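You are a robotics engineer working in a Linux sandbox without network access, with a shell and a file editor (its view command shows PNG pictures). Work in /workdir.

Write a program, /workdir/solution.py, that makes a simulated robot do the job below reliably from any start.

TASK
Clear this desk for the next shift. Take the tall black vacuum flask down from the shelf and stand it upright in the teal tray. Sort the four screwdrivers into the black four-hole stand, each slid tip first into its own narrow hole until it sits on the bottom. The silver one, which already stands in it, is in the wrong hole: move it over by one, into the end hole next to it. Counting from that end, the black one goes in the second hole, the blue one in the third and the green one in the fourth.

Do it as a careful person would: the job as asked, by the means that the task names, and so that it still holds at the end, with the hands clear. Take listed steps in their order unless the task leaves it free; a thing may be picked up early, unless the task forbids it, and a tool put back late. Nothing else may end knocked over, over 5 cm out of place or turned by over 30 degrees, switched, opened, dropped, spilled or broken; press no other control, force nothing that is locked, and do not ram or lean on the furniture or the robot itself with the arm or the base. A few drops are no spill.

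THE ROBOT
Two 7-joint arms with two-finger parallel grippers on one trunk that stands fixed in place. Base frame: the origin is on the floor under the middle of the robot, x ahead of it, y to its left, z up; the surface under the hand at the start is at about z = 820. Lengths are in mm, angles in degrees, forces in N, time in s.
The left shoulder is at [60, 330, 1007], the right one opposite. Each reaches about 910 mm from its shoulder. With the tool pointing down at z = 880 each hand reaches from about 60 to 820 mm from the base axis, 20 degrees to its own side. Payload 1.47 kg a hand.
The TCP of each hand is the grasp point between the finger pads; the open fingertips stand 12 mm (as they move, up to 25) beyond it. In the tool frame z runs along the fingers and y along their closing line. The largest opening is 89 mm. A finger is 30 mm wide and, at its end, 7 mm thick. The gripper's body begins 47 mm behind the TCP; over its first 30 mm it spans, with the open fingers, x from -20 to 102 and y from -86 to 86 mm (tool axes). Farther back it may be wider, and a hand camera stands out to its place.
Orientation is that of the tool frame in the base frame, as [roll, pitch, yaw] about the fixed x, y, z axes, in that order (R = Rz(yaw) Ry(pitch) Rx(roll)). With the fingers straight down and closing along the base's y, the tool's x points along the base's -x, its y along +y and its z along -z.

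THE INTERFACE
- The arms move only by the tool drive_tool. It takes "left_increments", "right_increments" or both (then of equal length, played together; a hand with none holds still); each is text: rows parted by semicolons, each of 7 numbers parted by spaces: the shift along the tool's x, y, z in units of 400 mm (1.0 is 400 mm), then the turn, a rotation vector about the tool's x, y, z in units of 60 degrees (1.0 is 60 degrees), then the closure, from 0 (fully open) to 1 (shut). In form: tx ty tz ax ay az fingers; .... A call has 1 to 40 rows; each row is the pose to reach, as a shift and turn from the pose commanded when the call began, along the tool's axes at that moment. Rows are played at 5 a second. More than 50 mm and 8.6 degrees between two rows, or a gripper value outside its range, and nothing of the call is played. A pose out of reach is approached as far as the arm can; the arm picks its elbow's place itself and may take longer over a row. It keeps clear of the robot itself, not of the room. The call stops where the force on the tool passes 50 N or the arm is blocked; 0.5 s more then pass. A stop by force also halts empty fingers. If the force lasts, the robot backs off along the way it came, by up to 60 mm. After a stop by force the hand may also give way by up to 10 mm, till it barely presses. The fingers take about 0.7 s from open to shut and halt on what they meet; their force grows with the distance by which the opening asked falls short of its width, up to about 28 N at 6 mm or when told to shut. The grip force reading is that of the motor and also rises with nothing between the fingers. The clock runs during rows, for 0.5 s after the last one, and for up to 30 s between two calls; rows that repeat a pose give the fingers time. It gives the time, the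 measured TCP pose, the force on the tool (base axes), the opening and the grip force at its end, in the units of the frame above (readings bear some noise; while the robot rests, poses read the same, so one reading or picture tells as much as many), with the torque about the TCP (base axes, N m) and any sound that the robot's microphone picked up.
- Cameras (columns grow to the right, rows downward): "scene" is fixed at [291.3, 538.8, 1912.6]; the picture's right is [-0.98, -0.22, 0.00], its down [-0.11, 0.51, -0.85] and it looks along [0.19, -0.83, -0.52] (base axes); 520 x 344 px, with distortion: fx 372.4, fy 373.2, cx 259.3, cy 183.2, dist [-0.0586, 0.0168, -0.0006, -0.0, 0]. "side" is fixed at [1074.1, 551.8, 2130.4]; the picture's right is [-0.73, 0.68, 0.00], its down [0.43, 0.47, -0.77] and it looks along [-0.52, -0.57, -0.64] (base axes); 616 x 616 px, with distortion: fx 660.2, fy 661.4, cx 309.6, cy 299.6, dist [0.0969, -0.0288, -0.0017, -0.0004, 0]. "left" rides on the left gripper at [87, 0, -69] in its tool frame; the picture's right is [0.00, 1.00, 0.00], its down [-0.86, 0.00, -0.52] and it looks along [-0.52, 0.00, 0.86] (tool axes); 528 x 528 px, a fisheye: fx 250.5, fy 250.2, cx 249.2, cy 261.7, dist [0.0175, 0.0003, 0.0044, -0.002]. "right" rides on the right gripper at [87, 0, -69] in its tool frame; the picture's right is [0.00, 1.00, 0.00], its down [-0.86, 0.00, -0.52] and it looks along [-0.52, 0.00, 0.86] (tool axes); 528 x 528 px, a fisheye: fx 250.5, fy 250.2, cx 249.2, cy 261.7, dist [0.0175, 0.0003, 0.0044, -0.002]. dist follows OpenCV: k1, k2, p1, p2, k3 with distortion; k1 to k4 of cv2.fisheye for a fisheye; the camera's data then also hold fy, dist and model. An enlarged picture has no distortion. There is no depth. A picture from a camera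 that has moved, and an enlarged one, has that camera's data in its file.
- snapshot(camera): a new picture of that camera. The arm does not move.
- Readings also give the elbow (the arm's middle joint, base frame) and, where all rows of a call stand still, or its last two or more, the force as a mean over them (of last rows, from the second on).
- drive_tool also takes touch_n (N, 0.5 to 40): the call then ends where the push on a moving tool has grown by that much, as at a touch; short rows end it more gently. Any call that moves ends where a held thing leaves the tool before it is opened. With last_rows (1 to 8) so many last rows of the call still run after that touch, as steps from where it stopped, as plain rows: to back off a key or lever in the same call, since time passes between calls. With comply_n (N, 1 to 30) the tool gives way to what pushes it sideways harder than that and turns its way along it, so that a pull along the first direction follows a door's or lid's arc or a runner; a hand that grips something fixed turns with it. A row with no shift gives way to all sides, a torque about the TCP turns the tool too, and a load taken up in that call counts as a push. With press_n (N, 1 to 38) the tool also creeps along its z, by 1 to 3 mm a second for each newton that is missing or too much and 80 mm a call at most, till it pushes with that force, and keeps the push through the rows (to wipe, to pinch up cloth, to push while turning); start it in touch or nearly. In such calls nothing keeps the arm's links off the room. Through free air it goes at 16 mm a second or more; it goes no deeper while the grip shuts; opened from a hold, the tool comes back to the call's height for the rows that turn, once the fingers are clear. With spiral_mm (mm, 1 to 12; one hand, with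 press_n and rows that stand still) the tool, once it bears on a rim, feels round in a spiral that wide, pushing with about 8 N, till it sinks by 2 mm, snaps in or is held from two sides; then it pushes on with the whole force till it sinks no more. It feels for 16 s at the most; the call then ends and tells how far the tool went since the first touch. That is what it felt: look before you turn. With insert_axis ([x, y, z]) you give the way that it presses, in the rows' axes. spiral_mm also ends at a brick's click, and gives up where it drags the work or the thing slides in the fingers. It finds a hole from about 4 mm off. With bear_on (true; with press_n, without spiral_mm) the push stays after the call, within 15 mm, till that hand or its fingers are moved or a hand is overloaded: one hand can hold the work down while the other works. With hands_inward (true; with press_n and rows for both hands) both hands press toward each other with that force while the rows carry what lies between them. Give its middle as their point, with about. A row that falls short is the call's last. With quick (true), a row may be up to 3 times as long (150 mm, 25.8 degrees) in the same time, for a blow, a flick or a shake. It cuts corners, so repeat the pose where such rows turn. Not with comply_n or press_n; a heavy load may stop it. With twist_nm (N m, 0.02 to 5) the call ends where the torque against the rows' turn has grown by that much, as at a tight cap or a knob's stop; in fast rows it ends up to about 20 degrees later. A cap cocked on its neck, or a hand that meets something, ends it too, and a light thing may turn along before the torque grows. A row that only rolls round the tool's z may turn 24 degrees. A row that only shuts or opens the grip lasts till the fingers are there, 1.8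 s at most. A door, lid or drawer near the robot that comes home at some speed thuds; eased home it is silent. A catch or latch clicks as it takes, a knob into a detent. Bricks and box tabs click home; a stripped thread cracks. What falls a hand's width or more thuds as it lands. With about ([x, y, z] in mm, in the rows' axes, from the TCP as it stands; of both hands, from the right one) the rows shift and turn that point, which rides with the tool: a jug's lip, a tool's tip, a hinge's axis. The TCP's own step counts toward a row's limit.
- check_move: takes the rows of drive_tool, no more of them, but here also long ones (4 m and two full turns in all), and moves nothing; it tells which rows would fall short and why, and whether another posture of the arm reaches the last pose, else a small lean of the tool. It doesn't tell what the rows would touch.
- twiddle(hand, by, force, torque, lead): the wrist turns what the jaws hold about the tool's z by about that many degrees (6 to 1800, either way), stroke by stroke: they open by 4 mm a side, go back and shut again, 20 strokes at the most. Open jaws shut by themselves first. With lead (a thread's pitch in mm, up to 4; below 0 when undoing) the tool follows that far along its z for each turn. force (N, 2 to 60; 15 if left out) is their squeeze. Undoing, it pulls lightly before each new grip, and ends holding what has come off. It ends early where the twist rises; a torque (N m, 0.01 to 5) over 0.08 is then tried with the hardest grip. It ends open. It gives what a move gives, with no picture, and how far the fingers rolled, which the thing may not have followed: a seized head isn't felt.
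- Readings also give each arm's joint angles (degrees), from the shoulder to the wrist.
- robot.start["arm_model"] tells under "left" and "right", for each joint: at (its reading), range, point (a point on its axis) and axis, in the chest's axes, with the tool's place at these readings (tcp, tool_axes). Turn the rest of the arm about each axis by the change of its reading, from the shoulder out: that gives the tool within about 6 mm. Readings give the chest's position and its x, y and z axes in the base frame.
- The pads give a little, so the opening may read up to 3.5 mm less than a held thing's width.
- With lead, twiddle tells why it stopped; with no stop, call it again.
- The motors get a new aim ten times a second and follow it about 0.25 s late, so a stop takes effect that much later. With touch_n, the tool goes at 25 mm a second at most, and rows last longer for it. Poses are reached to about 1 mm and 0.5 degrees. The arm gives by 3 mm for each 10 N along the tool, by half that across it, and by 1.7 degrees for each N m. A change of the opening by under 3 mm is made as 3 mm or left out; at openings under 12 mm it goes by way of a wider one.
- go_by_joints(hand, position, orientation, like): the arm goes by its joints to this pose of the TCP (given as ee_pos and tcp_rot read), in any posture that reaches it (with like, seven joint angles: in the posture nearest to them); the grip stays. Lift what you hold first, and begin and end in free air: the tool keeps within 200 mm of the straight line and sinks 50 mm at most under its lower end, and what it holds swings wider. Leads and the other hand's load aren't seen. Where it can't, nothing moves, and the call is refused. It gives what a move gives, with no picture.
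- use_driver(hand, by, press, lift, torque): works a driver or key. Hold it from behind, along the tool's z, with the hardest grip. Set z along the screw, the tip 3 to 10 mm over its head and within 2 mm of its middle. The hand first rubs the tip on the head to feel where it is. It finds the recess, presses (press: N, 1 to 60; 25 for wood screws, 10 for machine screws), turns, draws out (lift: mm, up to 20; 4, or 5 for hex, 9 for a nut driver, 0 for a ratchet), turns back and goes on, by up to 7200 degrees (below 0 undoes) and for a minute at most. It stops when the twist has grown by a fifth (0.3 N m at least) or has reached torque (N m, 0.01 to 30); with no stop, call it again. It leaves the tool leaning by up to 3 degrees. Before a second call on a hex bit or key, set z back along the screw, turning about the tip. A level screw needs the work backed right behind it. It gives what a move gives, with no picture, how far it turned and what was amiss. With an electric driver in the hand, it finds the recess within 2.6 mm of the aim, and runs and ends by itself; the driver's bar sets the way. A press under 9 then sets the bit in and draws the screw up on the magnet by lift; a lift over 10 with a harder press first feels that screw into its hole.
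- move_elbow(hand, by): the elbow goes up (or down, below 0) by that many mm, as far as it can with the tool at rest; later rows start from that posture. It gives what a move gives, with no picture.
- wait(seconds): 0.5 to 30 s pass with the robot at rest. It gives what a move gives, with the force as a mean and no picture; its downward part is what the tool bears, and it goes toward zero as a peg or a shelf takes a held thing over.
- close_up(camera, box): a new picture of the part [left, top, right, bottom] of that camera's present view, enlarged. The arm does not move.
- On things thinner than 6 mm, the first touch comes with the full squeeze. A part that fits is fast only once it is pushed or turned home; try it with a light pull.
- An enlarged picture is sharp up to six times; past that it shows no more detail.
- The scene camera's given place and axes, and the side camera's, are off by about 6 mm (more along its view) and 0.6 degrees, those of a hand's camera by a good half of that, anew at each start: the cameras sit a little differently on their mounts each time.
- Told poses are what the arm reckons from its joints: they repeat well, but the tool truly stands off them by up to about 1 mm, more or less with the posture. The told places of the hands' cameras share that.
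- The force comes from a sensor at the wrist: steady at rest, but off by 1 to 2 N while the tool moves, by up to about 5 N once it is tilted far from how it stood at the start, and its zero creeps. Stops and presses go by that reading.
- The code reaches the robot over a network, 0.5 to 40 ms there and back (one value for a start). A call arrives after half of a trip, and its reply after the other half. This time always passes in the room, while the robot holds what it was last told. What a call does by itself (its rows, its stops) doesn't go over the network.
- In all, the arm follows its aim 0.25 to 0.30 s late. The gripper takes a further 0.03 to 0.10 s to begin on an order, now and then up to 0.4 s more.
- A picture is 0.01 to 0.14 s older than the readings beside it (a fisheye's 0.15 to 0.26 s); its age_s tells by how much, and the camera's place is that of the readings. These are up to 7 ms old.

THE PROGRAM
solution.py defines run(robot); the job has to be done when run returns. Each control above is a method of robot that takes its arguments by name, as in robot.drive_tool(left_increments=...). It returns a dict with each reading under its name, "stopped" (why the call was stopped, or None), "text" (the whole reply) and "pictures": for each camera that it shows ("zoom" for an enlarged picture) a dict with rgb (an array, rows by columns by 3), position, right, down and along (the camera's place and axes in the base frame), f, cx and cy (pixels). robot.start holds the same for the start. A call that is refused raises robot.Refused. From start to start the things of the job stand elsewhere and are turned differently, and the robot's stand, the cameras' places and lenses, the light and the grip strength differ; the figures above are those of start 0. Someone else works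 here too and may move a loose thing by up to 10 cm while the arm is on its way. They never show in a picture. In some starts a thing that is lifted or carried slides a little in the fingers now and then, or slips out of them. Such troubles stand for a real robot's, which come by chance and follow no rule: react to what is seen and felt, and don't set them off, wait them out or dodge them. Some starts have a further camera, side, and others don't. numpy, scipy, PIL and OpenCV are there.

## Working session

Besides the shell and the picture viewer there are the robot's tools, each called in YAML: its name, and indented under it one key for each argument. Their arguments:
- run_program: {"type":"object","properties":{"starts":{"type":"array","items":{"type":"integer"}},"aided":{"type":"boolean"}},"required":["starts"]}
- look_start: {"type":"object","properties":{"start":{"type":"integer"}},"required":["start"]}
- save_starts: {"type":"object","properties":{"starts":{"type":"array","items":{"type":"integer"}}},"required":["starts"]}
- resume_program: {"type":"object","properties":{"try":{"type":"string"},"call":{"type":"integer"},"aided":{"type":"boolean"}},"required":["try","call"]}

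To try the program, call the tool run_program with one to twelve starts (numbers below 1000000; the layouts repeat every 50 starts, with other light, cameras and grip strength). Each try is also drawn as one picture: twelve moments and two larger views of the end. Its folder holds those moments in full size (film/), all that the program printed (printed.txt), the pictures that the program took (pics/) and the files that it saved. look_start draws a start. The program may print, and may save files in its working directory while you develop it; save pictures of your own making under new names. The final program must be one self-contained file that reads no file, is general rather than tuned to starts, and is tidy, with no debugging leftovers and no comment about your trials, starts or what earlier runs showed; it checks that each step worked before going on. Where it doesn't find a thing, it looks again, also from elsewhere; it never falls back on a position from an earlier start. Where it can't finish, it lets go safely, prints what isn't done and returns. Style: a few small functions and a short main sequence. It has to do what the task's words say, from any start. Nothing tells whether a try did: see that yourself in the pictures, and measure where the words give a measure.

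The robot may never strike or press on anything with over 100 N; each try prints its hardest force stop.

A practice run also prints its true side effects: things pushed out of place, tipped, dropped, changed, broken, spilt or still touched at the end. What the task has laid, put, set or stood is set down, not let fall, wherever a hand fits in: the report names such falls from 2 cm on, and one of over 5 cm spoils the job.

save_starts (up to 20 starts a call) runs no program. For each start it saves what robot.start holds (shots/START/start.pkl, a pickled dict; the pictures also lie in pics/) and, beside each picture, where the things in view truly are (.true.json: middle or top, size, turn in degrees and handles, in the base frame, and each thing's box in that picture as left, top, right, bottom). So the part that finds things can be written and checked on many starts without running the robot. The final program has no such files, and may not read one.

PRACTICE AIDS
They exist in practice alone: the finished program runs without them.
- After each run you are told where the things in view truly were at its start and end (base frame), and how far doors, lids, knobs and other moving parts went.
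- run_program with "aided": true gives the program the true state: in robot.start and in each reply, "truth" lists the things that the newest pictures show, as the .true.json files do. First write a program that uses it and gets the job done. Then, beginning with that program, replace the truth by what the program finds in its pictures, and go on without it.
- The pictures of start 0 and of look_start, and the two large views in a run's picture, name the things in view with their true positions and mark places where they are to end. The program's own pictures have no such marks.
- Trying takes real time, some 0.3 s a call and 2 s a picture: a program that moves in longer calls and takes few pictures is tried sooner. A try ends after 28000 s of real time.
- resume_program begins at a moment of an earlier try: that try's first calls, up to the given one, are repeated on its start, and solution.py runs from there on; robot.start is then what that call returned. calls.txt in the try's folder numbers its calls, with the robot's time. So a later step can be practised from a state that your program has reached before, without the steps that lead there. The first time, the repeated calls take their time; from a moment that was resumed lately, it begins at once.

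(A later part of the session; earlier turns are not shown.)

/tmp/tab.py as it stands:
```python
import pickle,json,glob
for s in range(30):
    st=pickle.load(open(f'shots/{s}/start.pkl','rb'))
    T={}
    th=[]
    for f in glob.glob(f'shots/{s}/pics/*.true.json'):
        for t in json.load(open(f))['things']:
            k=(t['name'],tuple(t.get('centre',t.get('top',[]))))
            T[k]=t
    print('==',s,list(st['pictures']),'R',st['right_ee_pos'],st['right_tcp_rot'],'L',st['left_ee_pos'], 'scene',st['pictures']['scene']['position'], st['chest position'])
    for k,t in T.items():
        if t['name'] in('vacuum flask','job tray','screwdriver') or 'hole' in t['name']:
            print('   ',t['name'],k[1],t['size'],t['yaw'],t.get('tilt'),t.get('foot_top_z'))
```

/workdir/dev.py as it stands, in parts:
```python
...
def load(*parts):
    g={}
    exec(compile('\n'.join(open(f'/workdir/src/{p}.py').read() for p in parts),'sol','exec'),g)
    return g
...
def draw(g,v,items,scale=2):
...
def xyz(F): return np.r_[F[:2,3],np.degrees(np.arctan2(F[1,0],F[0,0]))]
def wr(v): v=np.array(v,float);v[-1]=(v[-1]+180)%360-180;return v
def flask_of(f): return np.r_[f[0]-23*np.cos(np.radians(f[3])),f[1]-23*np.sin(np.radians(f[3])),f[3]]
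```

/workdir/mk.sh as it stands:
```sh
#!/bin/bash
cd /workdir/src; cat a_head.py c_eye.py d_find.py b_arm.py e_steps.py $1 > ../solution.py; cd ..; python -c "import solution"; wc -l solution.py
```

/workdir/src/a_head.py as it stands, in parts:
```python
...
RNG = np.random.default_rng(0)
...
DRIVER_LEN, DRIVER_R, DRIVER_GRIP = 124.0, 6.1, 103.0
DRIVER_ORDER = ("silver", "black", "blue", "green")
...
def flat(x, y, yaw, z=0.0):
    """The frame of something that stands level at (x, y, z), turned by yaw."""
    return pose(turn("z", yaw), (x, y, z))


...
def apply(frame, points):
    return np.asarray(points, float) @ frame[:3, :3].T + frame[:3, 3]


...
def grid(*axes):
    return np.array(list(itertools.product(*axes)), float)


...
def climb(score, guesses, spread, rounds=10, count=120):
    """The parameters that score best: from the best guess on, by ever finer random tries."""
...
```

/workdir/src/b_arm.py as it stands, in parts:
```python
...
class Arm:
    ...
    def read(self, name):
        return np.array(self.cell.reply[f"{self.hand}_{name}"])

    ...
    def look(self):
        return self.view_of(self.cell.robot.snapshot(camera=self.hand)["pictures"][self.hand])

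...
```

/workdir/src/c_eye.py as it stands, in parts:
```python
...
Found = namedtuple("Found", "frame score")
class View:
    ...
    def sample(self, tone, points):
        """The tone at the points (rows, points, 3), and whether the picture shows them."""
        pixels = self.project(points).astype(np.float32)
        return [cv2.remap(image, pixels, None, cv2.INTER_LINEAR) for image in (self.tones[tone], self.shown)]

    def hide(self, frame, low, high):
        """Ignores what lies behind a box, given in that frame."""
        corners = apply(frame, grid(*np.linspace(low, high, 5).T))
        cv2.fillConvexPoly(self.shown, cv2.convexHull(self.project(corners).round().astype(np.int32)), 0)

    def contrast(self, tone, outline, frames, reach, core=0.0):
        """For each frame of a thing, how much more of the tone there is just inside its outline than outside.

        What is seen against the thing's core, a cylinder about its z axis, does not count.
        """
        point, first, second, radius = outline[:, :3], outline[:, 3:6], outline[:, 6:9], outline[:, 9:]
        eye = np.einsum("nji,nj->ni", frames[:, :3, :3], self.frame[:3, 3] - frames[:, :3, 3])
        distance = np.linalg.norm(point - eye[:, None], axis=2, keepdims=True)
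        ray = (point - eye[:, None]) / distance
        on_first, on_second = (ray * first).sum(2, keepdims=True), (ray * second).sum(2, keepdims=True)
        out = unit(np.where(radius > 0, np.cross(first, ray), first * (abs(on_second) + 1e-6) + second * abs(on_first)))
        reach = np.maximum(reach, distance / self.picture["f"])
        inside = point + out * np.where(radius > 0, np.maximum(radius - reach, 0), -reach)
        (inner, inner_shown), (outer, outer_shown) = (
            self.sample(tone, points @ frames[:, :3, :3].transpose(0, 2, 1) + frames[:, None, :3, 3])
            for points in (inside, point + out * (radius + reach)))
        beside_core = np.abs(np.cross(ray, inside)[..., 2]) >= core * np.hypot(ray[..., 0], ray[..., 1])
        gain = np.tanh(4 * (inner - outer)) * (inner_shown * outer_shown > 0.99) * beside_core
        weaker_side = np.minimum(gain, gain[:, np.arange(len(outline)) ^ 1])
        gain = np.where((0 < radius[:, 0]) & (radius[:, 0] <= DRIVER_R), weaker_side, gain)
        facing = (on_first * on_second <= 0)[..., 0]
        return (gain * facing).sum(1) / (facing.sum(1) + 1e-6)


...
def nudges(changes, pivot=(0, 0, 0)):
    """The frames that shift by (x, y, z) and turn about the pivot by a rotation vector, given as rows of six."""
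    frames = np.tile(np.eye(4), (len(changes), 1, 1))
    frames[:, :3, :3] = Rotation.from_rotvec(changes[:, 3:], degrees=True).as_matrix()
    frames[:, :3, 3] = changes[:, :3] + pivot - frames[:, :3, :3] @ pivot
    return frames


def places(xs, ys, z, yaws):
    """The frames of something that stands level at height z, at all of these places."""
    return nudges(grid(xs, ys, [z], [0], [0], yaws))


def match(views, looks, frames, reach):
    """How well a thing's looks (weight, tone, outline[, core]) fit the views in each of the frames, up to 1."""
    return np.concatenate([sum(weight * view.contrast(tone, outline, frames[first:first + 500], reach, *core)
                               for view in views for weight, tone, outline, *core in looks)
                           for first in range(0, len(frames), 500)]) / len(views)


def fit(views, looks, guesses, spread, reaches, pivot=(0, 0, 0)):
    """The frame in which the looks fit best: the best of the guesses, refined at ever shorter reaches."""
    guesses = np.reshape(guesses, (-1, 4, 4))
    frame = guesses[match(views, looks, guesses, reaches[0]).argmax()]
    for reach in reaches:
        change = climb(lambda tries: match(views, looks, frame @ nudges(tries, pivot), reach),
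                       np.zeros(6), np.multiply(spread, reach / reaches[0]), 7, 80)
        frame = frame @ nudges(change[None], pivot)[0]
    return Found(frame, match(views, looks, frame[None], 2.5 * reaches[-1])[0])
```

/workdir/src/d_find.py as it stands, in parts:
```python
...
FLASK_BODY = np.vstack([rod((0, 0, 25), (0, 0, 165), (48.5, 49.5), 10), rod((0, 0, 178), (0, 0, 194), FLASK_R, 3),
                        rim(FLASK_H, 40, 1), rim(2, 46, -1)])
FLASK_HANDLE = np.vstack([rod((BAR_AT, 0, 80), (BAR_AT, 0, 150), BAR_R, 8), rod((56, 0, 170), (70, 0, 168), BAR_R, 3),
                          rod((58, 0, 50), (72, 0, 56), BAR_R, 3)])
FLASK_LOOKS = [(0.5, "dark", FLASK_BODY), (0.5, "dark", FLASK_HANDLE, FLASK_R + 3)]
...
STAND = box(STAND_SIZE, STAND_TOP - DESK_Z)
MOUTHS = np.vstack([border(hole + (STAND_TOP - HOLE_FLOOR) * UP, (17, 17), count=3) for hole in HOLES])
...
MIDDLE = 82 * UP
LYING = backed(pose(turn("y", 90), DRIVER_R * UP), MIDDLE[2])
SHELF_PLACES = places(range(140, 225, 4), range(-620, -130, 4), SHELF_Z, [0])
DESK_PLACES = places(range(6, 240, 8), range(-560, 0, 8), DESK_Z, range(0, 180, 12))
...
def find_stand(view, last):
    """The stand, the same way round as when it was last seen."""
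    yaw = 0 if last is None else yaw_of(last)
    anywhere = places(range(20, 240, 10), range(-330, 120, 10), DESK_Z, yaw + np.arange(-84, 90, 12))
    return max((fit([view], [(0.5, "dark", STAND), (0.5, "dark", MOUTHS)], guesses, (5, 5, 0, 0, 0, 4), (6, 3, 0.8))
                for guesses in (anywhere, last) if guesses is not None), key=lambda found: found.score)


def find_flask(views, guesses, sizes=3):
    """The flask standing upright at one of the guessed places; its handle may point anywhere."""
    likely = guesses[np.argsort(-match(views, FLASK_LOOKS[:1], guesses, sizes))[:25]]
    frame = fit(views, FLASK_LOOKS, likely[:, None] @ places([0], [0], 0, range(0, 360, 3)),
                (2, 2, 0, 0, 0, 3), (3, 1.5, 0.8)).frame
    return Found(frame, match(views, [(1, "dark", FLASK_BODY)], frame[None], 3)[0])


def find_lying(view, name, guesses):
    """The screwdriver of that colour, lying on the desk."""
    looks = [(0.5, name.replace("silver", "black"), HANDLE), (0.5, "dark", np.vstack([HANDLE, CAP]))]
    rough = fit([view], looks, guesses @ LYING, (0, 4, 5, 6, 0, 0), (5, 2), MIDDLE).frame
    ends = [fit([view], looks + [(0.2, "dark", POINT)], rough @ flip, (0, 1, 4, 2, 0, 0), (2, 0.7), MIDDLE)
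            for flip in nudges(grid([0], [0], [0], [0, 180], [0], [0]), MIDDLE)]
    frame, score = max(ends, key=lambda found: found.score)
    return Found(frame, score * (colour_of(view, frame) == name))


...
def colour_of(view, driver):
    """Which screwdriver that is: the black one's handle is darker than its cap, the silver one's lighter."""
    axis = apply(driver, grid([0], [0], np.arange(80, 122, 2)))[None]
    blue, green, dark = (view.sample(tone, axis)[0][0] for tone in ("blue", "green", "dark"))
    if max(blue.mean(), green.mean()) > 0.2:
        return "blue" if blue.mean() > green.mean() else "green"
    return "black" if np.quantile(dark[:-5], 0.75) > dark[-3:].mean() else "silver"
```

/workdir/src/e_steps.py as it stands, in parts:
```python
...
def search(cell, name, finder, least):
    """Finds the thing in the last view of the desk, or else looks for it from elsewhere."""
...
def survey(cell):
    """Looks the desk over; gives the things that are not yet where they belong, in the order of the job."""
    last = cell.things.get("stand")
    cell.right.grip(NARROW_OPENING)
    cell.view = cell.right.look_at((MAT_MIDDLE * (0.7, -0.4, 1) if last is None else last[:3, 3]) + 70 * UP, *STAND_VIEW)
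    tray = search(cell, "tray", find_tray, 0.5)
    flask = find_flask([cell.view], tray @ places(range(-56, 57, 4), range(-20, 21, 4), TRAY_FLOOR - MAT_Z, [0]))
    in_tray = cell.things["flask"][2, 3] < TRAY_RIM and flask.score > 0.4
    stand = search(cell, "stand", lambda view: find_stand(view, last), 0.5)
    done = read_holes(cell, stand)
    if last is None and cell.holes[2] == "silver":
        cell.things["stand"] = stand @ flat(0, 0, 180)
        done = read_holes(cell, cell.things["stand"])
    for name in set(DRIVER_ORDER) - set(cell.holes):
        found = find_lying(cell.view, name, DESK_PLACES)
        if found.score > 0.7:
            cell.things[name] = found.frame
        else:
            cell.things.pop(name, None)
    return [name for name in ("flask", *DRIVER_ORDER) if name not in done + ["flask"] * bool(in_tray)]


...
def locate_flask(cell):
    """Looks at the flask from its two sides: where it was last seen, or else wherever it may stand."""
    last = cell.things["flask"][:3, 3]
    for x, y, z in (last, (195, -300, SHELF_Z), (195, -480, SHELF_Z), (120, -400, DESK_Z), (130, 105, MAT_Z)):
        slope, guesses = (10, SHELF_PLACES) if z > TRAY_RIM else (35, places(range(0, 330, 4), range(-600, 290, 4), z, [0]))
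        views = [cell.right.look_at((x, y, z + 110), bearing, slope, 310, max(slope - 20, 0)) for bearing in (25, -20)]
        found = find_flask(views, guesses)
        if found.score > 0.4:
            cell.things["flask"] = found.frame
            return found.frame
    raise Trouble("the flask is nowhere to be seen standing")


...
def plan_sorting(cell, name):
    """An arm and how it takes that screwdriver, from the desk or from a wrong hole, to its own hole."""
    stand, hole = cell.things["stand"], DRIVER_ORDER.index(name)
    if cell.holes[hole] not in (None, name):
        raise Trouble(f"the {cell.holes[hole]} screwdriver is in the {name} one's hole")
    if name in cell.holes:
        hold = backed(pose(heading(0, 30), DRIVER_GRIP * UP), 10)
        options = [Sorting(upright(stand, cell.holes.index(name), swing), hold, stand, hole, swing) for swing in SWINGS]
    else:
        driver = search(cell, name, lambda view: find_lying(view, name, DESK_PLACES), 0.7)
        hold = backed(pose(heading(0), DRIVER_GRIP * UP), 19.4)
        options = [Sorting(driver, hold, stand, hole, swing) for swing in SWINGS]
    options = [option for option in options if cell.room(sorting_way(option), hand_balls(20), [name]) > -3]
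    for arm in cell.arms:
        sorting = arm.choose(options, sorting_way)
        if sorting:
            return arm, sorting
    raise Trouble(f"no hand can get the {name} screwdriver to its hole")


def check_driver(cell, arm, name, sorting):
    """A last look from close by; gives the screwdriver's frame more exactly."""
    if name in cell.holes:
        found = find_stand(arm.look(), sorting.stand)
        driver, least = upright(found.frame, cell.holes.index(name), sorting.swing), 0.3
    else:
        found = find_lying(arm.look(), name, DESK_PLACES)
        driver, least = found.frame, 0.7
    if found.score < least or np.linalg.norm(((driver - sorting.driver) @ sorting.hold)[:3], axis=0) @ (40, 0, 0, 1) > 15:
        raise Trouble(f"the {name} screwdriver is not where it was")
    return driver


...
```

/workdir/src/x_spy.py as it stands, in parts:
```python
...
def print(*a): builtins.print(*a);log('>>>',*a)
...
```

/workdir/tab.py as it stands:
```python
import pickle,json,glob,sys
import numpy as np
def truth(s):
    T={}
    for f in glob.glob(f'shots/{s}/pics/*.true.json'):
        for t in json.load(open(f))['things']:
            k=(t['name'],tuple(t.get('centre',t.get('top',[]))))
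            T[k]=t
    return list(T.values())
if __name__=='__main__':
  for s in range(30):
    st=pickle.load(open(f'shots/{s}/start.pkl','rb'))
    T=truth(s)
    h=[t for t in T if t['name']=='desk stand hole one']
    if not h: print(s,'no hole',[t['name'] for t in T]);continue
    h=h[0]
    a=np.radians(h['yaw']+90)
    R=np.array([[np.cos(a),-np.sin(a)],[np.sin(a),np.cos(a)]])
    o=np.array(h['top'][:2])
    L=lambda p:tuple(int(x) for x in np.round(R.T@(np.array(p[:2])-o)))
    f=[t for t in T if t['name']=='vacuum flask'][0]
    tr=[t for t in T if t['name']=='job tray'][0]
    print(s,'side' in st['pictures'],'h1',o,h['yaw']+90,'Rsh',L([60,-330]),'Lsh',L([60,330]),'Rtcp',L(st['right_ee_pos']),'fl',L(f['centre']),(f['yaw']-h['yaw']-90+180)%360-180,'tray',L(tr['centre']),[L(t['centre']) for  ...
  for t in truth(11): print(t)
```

```bash
cd /workdir; cat >> dev.py <<'E'

def logged(g,run):
    """list of (tag,view,tool,truth dict name->list of [x,y,z,yaw,tilt] in the view's desk frame) of a run logged by x_spy"""
    from scipy.spatial.transform import Rotation
    P=pickle.load(open(glob.glob(f'/workdir/runs/{run}*/pics.pkl')[0],'rb'));out=[]
    for tag,hand,to,r,pic,err in P:
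        T=to@g['pose'](Rotation.from_euler('xyz',r[hand+'_tcp_rot'],degrees=True).as_matrix(),r[hand+'_ee_pos'])
        v=g['View'](pic,to);v.frame[:3,3]+=T[:3,:3]@err;g['hide_gripper'](v,T,r[hand+'_grip_width']);D={}
        yaw0=-np.degrees(np.arctan2(to[1,0],to[0,0]))
        for t in r.get('truth') or []:
            if 'yaw' in t: D.setdefault(t['name'],[]).append(np.r_[g['apply'](to,t.get('centre',t.get('top'))),(t['yaw']-yaw0+180)%360-180,t.get('tilt',0)])
        out.append((tag,v,T,D))
    return out
E
python - <<'E'
p='/workdir/src/c_eye.py';s=open(p).read()
s=s.replace('''        gain = np.tanh(4 * (inner - outer)) * (inner_shown * outer_shown > 0.99) * beside_core
''','''        gain = np.where(beside_core, np.tanh(4 * (inner - outer)) * (inner_shown * outer_shown > 0.99), 0.35)
''')
s=s.replace("What is seen against the thing's core, a cylinder about its z axis, does not count.","What lies before or behind the thing's core, a cylinder about its z axis, counts as undecided.")
s=s.replace('''def fit(views, looks, guesses, spread, reaches, pivot=(0, 0, 0)):
    """The frame in which the looks fit best: the best of the guesses, refined at ever shorter reaches."""
    guesses = np.reshape(guesses, (-1, 4, 4))
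    frame = guesses[match(views, looks, guesses, reaches[0]).argmax()]
    for reach in reaches:
        change = climb(lambda tries: match(views, looks, frame @ nudges(tries, pivot), reach),
                       np.zeros(6), np.multiply(spread, reach / reaches[0]), 7, 80)
        frame = frame @ nudges(change[None], pivot)[0]
    return Found(frame, match(views, looks, frame[None], 2.5 * reaches[-1])[0])
''','''def fit(views, looks, guesses, spread, reaches, pivot=(0, 0, 0), rivals=1):
    """The frame in which the looks fit best: the best few guesses, refined at ever shorter reaches."""
    guesses, fits = np.reshape(guesses, (-1, 4, 4)), []
    guesses = guesses[np.argsort(-match(views, looks, guesses, reaches[0]))]
    while len(guesses) and len(fits) < rivals:
        frame = guesses[0]
        guesses = guesses[np.linalg.norm((guesses - frame)[:, :3] @ [*pivot, 1], axis=1) > 20]
        for reach in reaches:
            change = climb(lambda tries: match(views, looks, frame @ nudges(tries, pivot), reach),
                           np.zeros(6), np.multiply(spread, reach / reaches[0]), 7, 80)
            frame = frame @ nudges(change[None], pivot)[0]
        fits.append(Found(frame, match(views, looks, frame[None], 2.5 * reaches[-1])[0]))
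    return best_of(fits)


def best_of(fits):
    return max(fits, key=lambda found: found.score)
''')
open(p,'w').write(s)
p='/workdir/src/d_find.py';s=open(p).read()
s=s.replace('''    return max((fit([view], [(0.5, "dark", STAND), (0.5, "dark", MOUTHS)], guesses, (5, 5, 0, 0, 0, 4), (6, 3, 0.8))
                for guesses in (anywhere, last) if guesses is not None), key=lambda found: found.score)
''','''    return best_of(fit([view], [(0.5, "dark", STAND), (0.5, "dark", MOUTHS)], guesses, (5, 5, 0, 0, 0, 4), (6, 3, 0.8), rivals=3)
                   for guesses in (anywhere, last) if guesses is not None)
''')
s=s.replace("(0, 4, 5, 6, 0, 0), (5, 2), MIDDLE).frame","(0, 4, 5, 6, 0, 0), (5, 2), MIDDLE, rivals=8).frame")
s=s.replace("frame, score = max(ends, key=lambda found: found.score)","frame, score = best_of(ends)")
open(p,'w').write(s)
E
cat > t9.py <<'E'
from dev import *
g=load('a_head','c_eye','d_find');globals().update(g)
for run in sys.argv[1:]:
    L=logged(g,run);n=0
    for i,(tag,v,T,D) in enumerate(L):
        if 'locate_flask' in tag and 'locate_flask' in L[i-1][0] and n<3:
            n+=1;vs=[L[i-1][1],v];f=find_flask(vs,SHELF_PLACES);t=flask_of(D['vacuum flask'][0])
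            ys=np.arange(0,360,3);sc=match(vs,FLASK_LOOKS[1:],f.frame@places([0],[0],0,ys),2)*2
            print(run,tag,wr(xyz(f.frame)-t),round(f.score,2),'handle',sc[0].round(2),'rival',sc[8:-8].max().round(2))
        if 'survey' in tag or 'search' in tag:
            out=[];t0=time.time()
            for name in DRIVER_ORDER[1:]:
                f=find_lying(v,name,DESK_PLACES);out.append(f'{name} {f.frame[:2,3]} {f.score:.2f}')
            print(run,tag,*out,round(time.time()-t0,1))
E
python t9.py 016_start6 016_start2
```

```text
016_start6 11 survey black [ 102.6 -225.6] 0.91 blue [ 102.2 -275.4] 0.91 green [ 102.7 -326.4] 0.79 1.7
016_start6 21 move_flask/locate_flask [  -1.9    1.6 -151.9] 0.9 handle 0.38 rival 0.37
016_start6 35 survey black [ 102.  -226.1] 0.99 blue [ 103.3 -275.6] 0.92 green [ 102.  -326.8] 0.81 1.7
016_start6 43 move_flask/locate_flask [  -1.     1.4 -149.2] 0.88 handle 0.36 rival 0.36
016_start6 57 survey black [ -63.6 -226.2] 0.00 blue [ 102.  -275.4] 0.92 green [ 102.1 -325.9] 0.82 1.6
016_start6 65 move_flask/locate_flask [  -0.2    1.1 -150. ] 0.88 handle 0.36 rival 0.37
016_start6 79 survey black [ 102.1 -226.3] 0.99 blue [ 102.6 -275.9] 0.92 green [ 102.4 -327. ] 0.83 1.7
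016_start6 101 survey black [ 101.9 -226.4] 0.99 blue [ 102.8 -275.7] 0.91 green [ 102.9 -326.6] 0.81 1.8
016_start6 123 survey black [ 102.1 -226.1] 1.00 blue [ 103.2 -275.1] 0.92 green [ 102.9 -326. ] 0.79 1.7
016_start6 144 survey black [ 101.7 -226.3] 0.91 blue [ 102.4 -275.6] 0.91 green [ 103.3 -326.8] 0.78 1.7
016_start6 166 survey black [ 102. -226.] 0.99 blue [ 102.4 -275.6] 0.92 green [ 102.5 -325.6] 0.76 1.7
016_start6 188 survey black [ -62.2 -225.9] 0.00 blue [ 102.3 -275.4] 0.90 green [ 103.1 -325.9] 0.81 1.8
016_start6 210 survey black [ 101.9 -225.3] 0.99 blue [ 102.2 -274.6] 0.91 green [ 101.6 -324.5] 0.78 1.7
016_start6 236 survey black [ 103.  -226.2] 0.77 blue [ 102.1 -275.7] 0.92 green [ 102.5 -326.3] 0.85 1.6
016_start6 245 sort_driver/plan_sorting/search black [ 131.7 -226.4] 0.59 blue [ 102.7 -275.9] 0.98 green [ 101.8 -276.7] 0.00 1.8
016_start6 249 sort_driver/plan_sorting/search black [ 104.  -225.6] 1.00 blue [ 103.8 -275.7] 0.96 green [ -28.6 -324.3] 0.47 1.8
016_start6 277 survey black [133.2 -84.5] 0.91 blue [ 103.  -275.4] 0.90 green [ 103.4 -325.3] 0.76 1.7
016_start6 303 survey black [132.9 -84. ] 0.90 blue [ 110.9 -123.4] 0.68 green [ 102.4 -325.7] 0.76 1.7
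016_start6 334 survey black [135.6 -83.7] 0.91 blue [ 111.8 -123.5] 0.65 green [ 109.3 -149.6] 0.70 1.6
016_start2 12 survey black [ -65.8 -226.6] 0.00 blue [ 101.2 -276.1] 0.99 green [ 100.7 -326.7] 0.98 1.7
016_start2 22 move_flask/locate_flask [-2.  -0.  -0.8] 0.87 handle 0.94 rival 0.52
016_start2 45 survey black [ 100.6 -226.3] 1.08 blue [ 100.9 -275.9] 0.99 green [ 102.2 -327.3] 0.94 1.7
016_start2 70 survey black [ 100.7 -226.5] 1.09 blue [ 101.2 -275.8] 0.99 green [ 102.7 -326.3] 0.96 1.7
016_start2 95 survey black [134.9 -80.8] 0.89 blue [ 101.4 -275.8] 1.01 green [  99.2 -325.8] 0.94 1.7
016_start2 120 survey black [131.9 -81.5] 0.87 blue [ 113.7 -120.8] 0.60 green [ 100.5 -324.7] 0.97 1.7
016_start2 145 survey black [134. -81.] 0.89 blue [ 115.6 -123.3] 0.65 green [ 124.8 -147.7] 0.72 1.7
```

```bash
cd /workdir; cat > t10.py <<'E'
from dev import *
import cv2
g=load('a_head','c_eye','d_find');globals().update(g)
L=logged(g,'016_start6')
ims=[]
for i in (2,3,4):
    tag,v,T,D=L[i];t=flask_of(D['vacuum flask'][0]);ys=np.arange(-180,180,8)
    print(tag,(match([v],FLASK_LOOKS[1:],flat(*t[:2],0,1310)@places([0],[0],0,ys),2)*200).round().astype(int))
print(ys)
tag,v,T,D=L[2];t=flask_of(D['vacuum flask'][0])
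a=draw(g,v,[],4)[300:1100,750:1350];b=draw(g,v,[(FLASK_HANDLE,flat(*t,1310)),(FLASK_BODY,flat(*t,1310))],4)[300:1100,750:1350]
tag,v,T,D=L[9]
c=draw(g,v,[],6)[1300:2100,1750:2400]
cv2.imwrite('v/m.png',np.hstack([a,b,c]))
E
python t10.py
```

```text
15 move_flask/locate_flask [ 35  35  35  35  35  35  35  35  41  10   3 -20 -26 -26 -20   9  12  40  23  27  22  35  35  35  35  35  35  35  35  35  35  37   9  19  37  10  -5  -4  -5  -1  -1  -3  31  28  11]
21 move_flask/locate_flask [35 25 -4 11  7  6  3  4  1  0  2  3  7 12 25 35 35 35 35 35 35 35 35 35 35 35 29 10  6  0  0 -5 -6 -6 -6 -5 -1  5 12 30 35 35 35 35 35]
25 move_flask/check_flask [ 35  35  35  16  14   4   2   0  -1   0  -1   0   4   8  10  24  27  35  35  35  35  35  35  35  35  35  35  35  35  25  19  11   7   4 -17  27  22  17  21  14  10   4  24  35  35]
[-180 -172 -164 -156 -148 -140 -132 -124 -116 -108 -100  -92  -84  -76  -68  -60  -52  -44  -36  -28  -20  -12   -4    4   12   20   28   36   44   52   60   68   76   84   92  100  108  116  124
  132  140  148  156  164  172]
```

View /workdir/v/m.png

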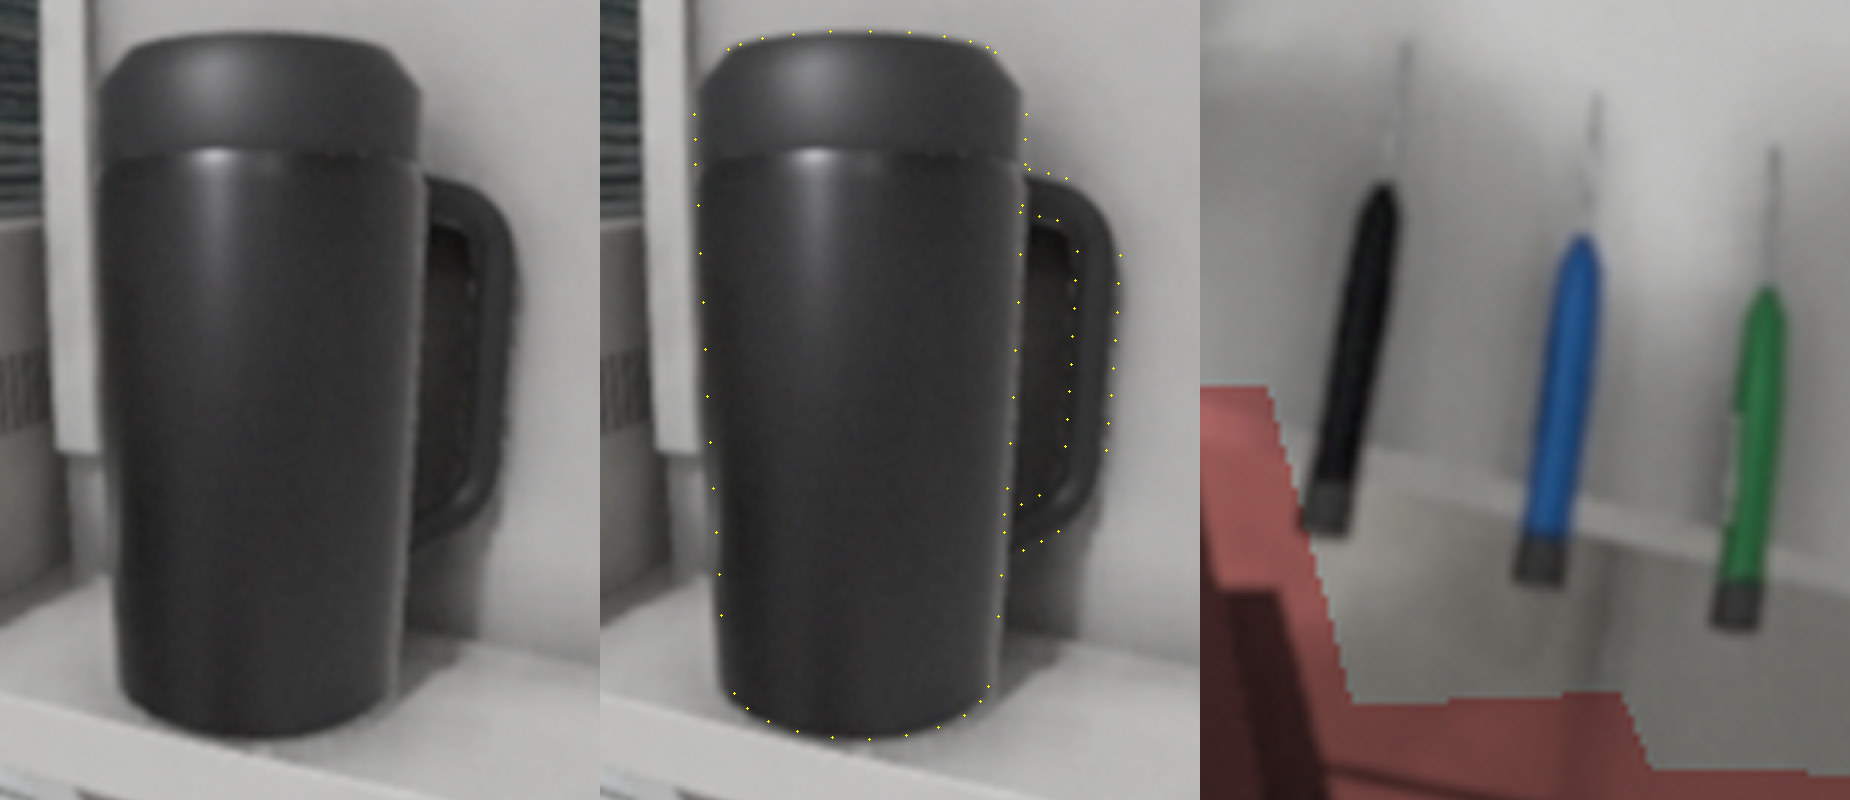

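```bash
cd /workdir; python - <<'E'
p='/workdir/src/c_eye.py';s=open(p).read()
s=s.replace('''        weaker_side = np.minimum(gain, gain[:, np.arange(len(outline)) ^ 1])
        gain = np.where((0 < radius[:, 0]) & (radius[:, 0] <= DRIVER_R), weaker_side, gain)
''','''        other_side = gain[:, np.arange(len(outline)) ^ 1]
        if core:
            gain = (gain + np.maximum(gain, other_side)) / 2
        else:
            gain = np.where((0 < radius[:, 0]) & (radius[:, 0] <= DRIVER_R), np.minimum(gain, other_side), gain)
''')
s=s.replace("What lies before or behind the thing's core, a cylinder about its z axis, counts as undecided.",
"A thin rod has to stand out on both sides. A part next to a core, a cylinder about the z axis, may have\n        one side in shadow, and counts as undecided where it lies before or behind that core.")
open(p,'w').write(s)
p='/workdir/src/d_find.py';s=open(p).read()
s=s.replace('''def find_lying(view, name, guesses):
    """The screwdriver of that colour, lying on the desk."""
''','''def find_lying(view, name, stand):
    """The screwdriver of that colour, lying on the desk somewhere off the stand."""
    view.hide(stand, (-27, -67, 0), (27, 67, 135))
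''')
s=s.replace("looks, guesses @ LYING,","looks, DESK_PLACES @ LYING,")
s=s.replace('''    frame, score = best_of(ends)
    return Found(frame, score * (colour_of(view, frame) == name))
''','''    return best_of(Found(frame, score * (colour_of(view, frame) == name)) for frame, score in ends)
''')
s=s.replace('''    """Which screwdriver that is: the black one's handle is darker than its cap, the silver one's lighter."""
    axis = apply(driver, grid([0], [0], np.arange(80, 122, 2)))[None]
    blue, green, dark = (view.sample(tone, axis)[0][0] for tone in ("blue", "green", "dark"))
    if max(blue.mean(), green.mean()) > 0.2:
''','''    """Which screwdriver that is. All have a grey cap; the black one's handle is darker than that, the silver one's lighter."""
    axis = apply(driver, grid([0], [0], np.arange(80, 122, 2)))[None]
    blue, green, dark = (view.sample(tone, axis)[0][0] for tone in ("blue", "green", "dark"))
    if (blue + green)[-3:].min() > 0.5:
        return None
    if max(blue.mean(), green.mean()) > 0.2:
''')
open(p,'w').write(s)
p='/workdir/src/e_steps.py';s=open(p).read()
s=s.replace('find_lying(cell.view, name, DESK_PLACES)','find_lying(cell.view, name, stand)').replace('find_lying(view, name, DESK_PLACES)','find_lying(view, name, stand)').replace('find_lying(arm.look(), name, DESK_PLACES)','find_lying(arm.look(), name, sorting.stand)')
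s=s.replace('search(cell, "tray", find_tray, 0.5)','search(cell, "tray", find_tray, 0.35)')
s=s.replace('''        if found.score > 0.7:
            cell.things[name] = found.frame''','''        if found.score > 0.65:
            cell.things[name] = found.frame''').replace("find_lying(view, name, stand), 0.7)","find_lying(view, name, stand), 0.65)").replace("driver, least = found.frame, 0.7","driver, least = found.frame, 0.65")
open(p,'w').write(s)
E
sed -i 's/find_lying(v,name,DESK_PLACES)/find_lying(v,name,flat(110,-105,0,820))/' t9.py; python t9.py 016_start6 016_start2; python t10.py
```

```text
016_start6 11 survey black [ 102.6 -225.6] 0.91 blue [ 102.2 -275.4] 0.91 green [ 102.7 -326.4] 0.79 1.7
016_start6 21 move_flask/locate_flask [-1.6  1.6 -0.4] 0.89 handle 0.48 rival 0.42
016_start6 35 survey black [ 102.2 -226.1] 0.99 blue [ 103.3 -275.6] 0.92 green [ 102.  -326.8] 0.81 1.7
016_start6 43 move_flask/locate_flask [-1.   1.4 -0.2] 0.88 handle 0.47 rival 0.41
016_start6 57 survey black [ 102.1 -225.9] 0.93 blue [ 102.  -275.4] 0.92 green [ 102.1 -325.9] 0.82 1.7
016_start6 65 move_flask/locate_flask [-0.2  1.  -1.4] 0.88 handle 0.47 rival 0.41
016_start6 79 survey black [ 102.1 -226.3] 0.99 blue [ 102.6 -275.9] 0.92 green [ 102.4 -327. ] 0.83 1.7
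016_start6 101 survey black [ 101.9 -226.4] 0.99 blue [ 102.8 -275.7] 0.91 green [ 102.9 -326.6] 0.81 1.7
016_start6 123 survey black [ 102.1 -226.1] 1.00 blue [ 103.2 -275.1] 0.92 green [ 102.9 -326. ] 0.79 1.6
016_start6 144 survey black [ 101.7 -226.3] 0.91 blue [ 102.4 -275.6] 0.91 green [ 103.3 -326.8] 0.78 1.7
016_start6 166 survey black [ 102. -226.] 0.99 blue [ 102.4 -275.6] 0.92 green [ 102.5 -325.6] 0.76 1.7
016_start6 188 survey black [ 103.4 -225.7] 0.97 blue [ 102.3 -275.4] 0.90 green [ 103.1 -325.9] 0.81 1.6
016_start6 210 survey black [ 101.9 -225.3] 0.99 blue [ 102.2 -274.6] 0.91 green [ 101.6 -324.5] 0.78 1.6
016_start6 236 survey black [ 103.  -226.2] 0.77 blue [ 102.1 -275.7] 0.92 green [ 102.5 -326.3] 0.85 1.5
016_start6 245 sort_driver/plan_sorting/search black [ -36.2 -223.5] 0.63 blue [ 102.7 -275.9] 0.98 green [ -64.  -276.5] 0.00 1.6
016_start6 249 sort_driver/plan_sorting/search black [ 104.  -225.6] 1.00 blue [ 103.8 -275.7] 0.96 green [ -28.6 -324.3] 0.47 1.7
016_start6 277 survey black [ 242.1 -404.7] 0.21 blue [ 103.  -275.4] 0.90 green [ 103.4 -325.3] 0.76 1.6
016_start6 303 survey black [   2.4 -329.7] 0.22 blue [ -64.1 -327.7] 0.00 green [ 102.4 -325.7] 0.76 1.7
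016_start6 334 survey black [ 243.8 -425.5] 0.18 blue [ 243.2 -575.1] 0.00 green [  85.7 -101.6] 0.00 1.6
016_start2 12 survey black [ 101.4 -225.2] 0.98 blue [ 101.2 -276.1] 0.99 green [ 100.7 -326.7] 0.98 1.6
016_start2 22 move_flask/locate_flask [-1.9  0.  -0.4] 0.87 handle 0.95 rival 0.56
016_start2 45 survey black [ 100.9 -226.4] 1.08 blue [ 100.9 -275.9] 0.99 green [ 102.2 -327.3] 0.94 1.8
016_start2 70 survey black [ 100.5 -226.4] 1.09 blue [ 101.2 -275.8] 0.99 green [ 102.7 -326.3] 0.96 1.8
016_start2 95 survey black [ 245.6 -471.9] 0.00 blue [ 101.4 -275.8] 1.01 green [  99.2 -325.8] 0.94 1.7
016_start2 120 survey black [ 243.1 -479.7] 0.00 blue [ -66.3 -326.1] 0.00 green [ 100.5 -324.7] 0.97 1.7
016_start2 145 survey black [ 247.2 -213.4] 0.15 blue [ 86.1 -97.3] 0.00 green [ 86.8 -95.6] 0.00 1.8
15 move_flask/locate_flask [35 35 35 35 35 35 35 37 52 25 10 -4 -6 -5 -1 16 31 58 29 32 29 35 35 35 35 35 35 35 35 35 35 38 22 24 48 17  3  4  1  6  8  7 42 33 24]
21 move_flask/locate_flask [35 30  6 11  7  7  4  6  2  1  4  5  9 14 30 35 35 35 35 35 35 35 35 35 35 35 32 15 10  4  2 -3 -3 -3 -2 -2  2  8 15 32 35 35 35 35 35]
25 move_flask/check_flask [ 35  35  35  23  18   8   5   3   1   1   0   2   5  10  13  30  31  35  35  35  35  35  35  35  35  35  35  35  35  30  27  15  13  20 -12  32  27  25  27  18  16  10  29  35  35]
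[-180 -172 -164 -156 -148 -140 -132 -124 -116 -108 -100  -92  -84  -76  -68  -60  -52  -44  -36  -28  -20  -12   -4    4   12   20   28   36   44   52   60   68   76   84   92  100  108  116  124
  132  140  148  156  164  172]
```

```bash
cd /workdir; python - <<'E'
p='/workdir/src/c_eye.py';s=open(p).read()
s=s.replace("> 0.99), 0.35)","> 0.99), 0.27)");open(p,'w').write(s)
p='/workdir/src/e_steps.py';s=open(p).read()
s=s.replace('''for bearing in (25, -20)]''','''
                 for bearing in RNG.uniform(-5, 5) + np.array([30, 5, -20])]''').replace("max(slope - 20, 0)) \n","max(slope - 20, 0))\n")
s=s.replace("Looks at the flask from its two sides:","Looks at the flask from three sides:")
open(p,'w').write(s)
E
./mk.sh x_spy.py
```

```text
1149 solution.py
```

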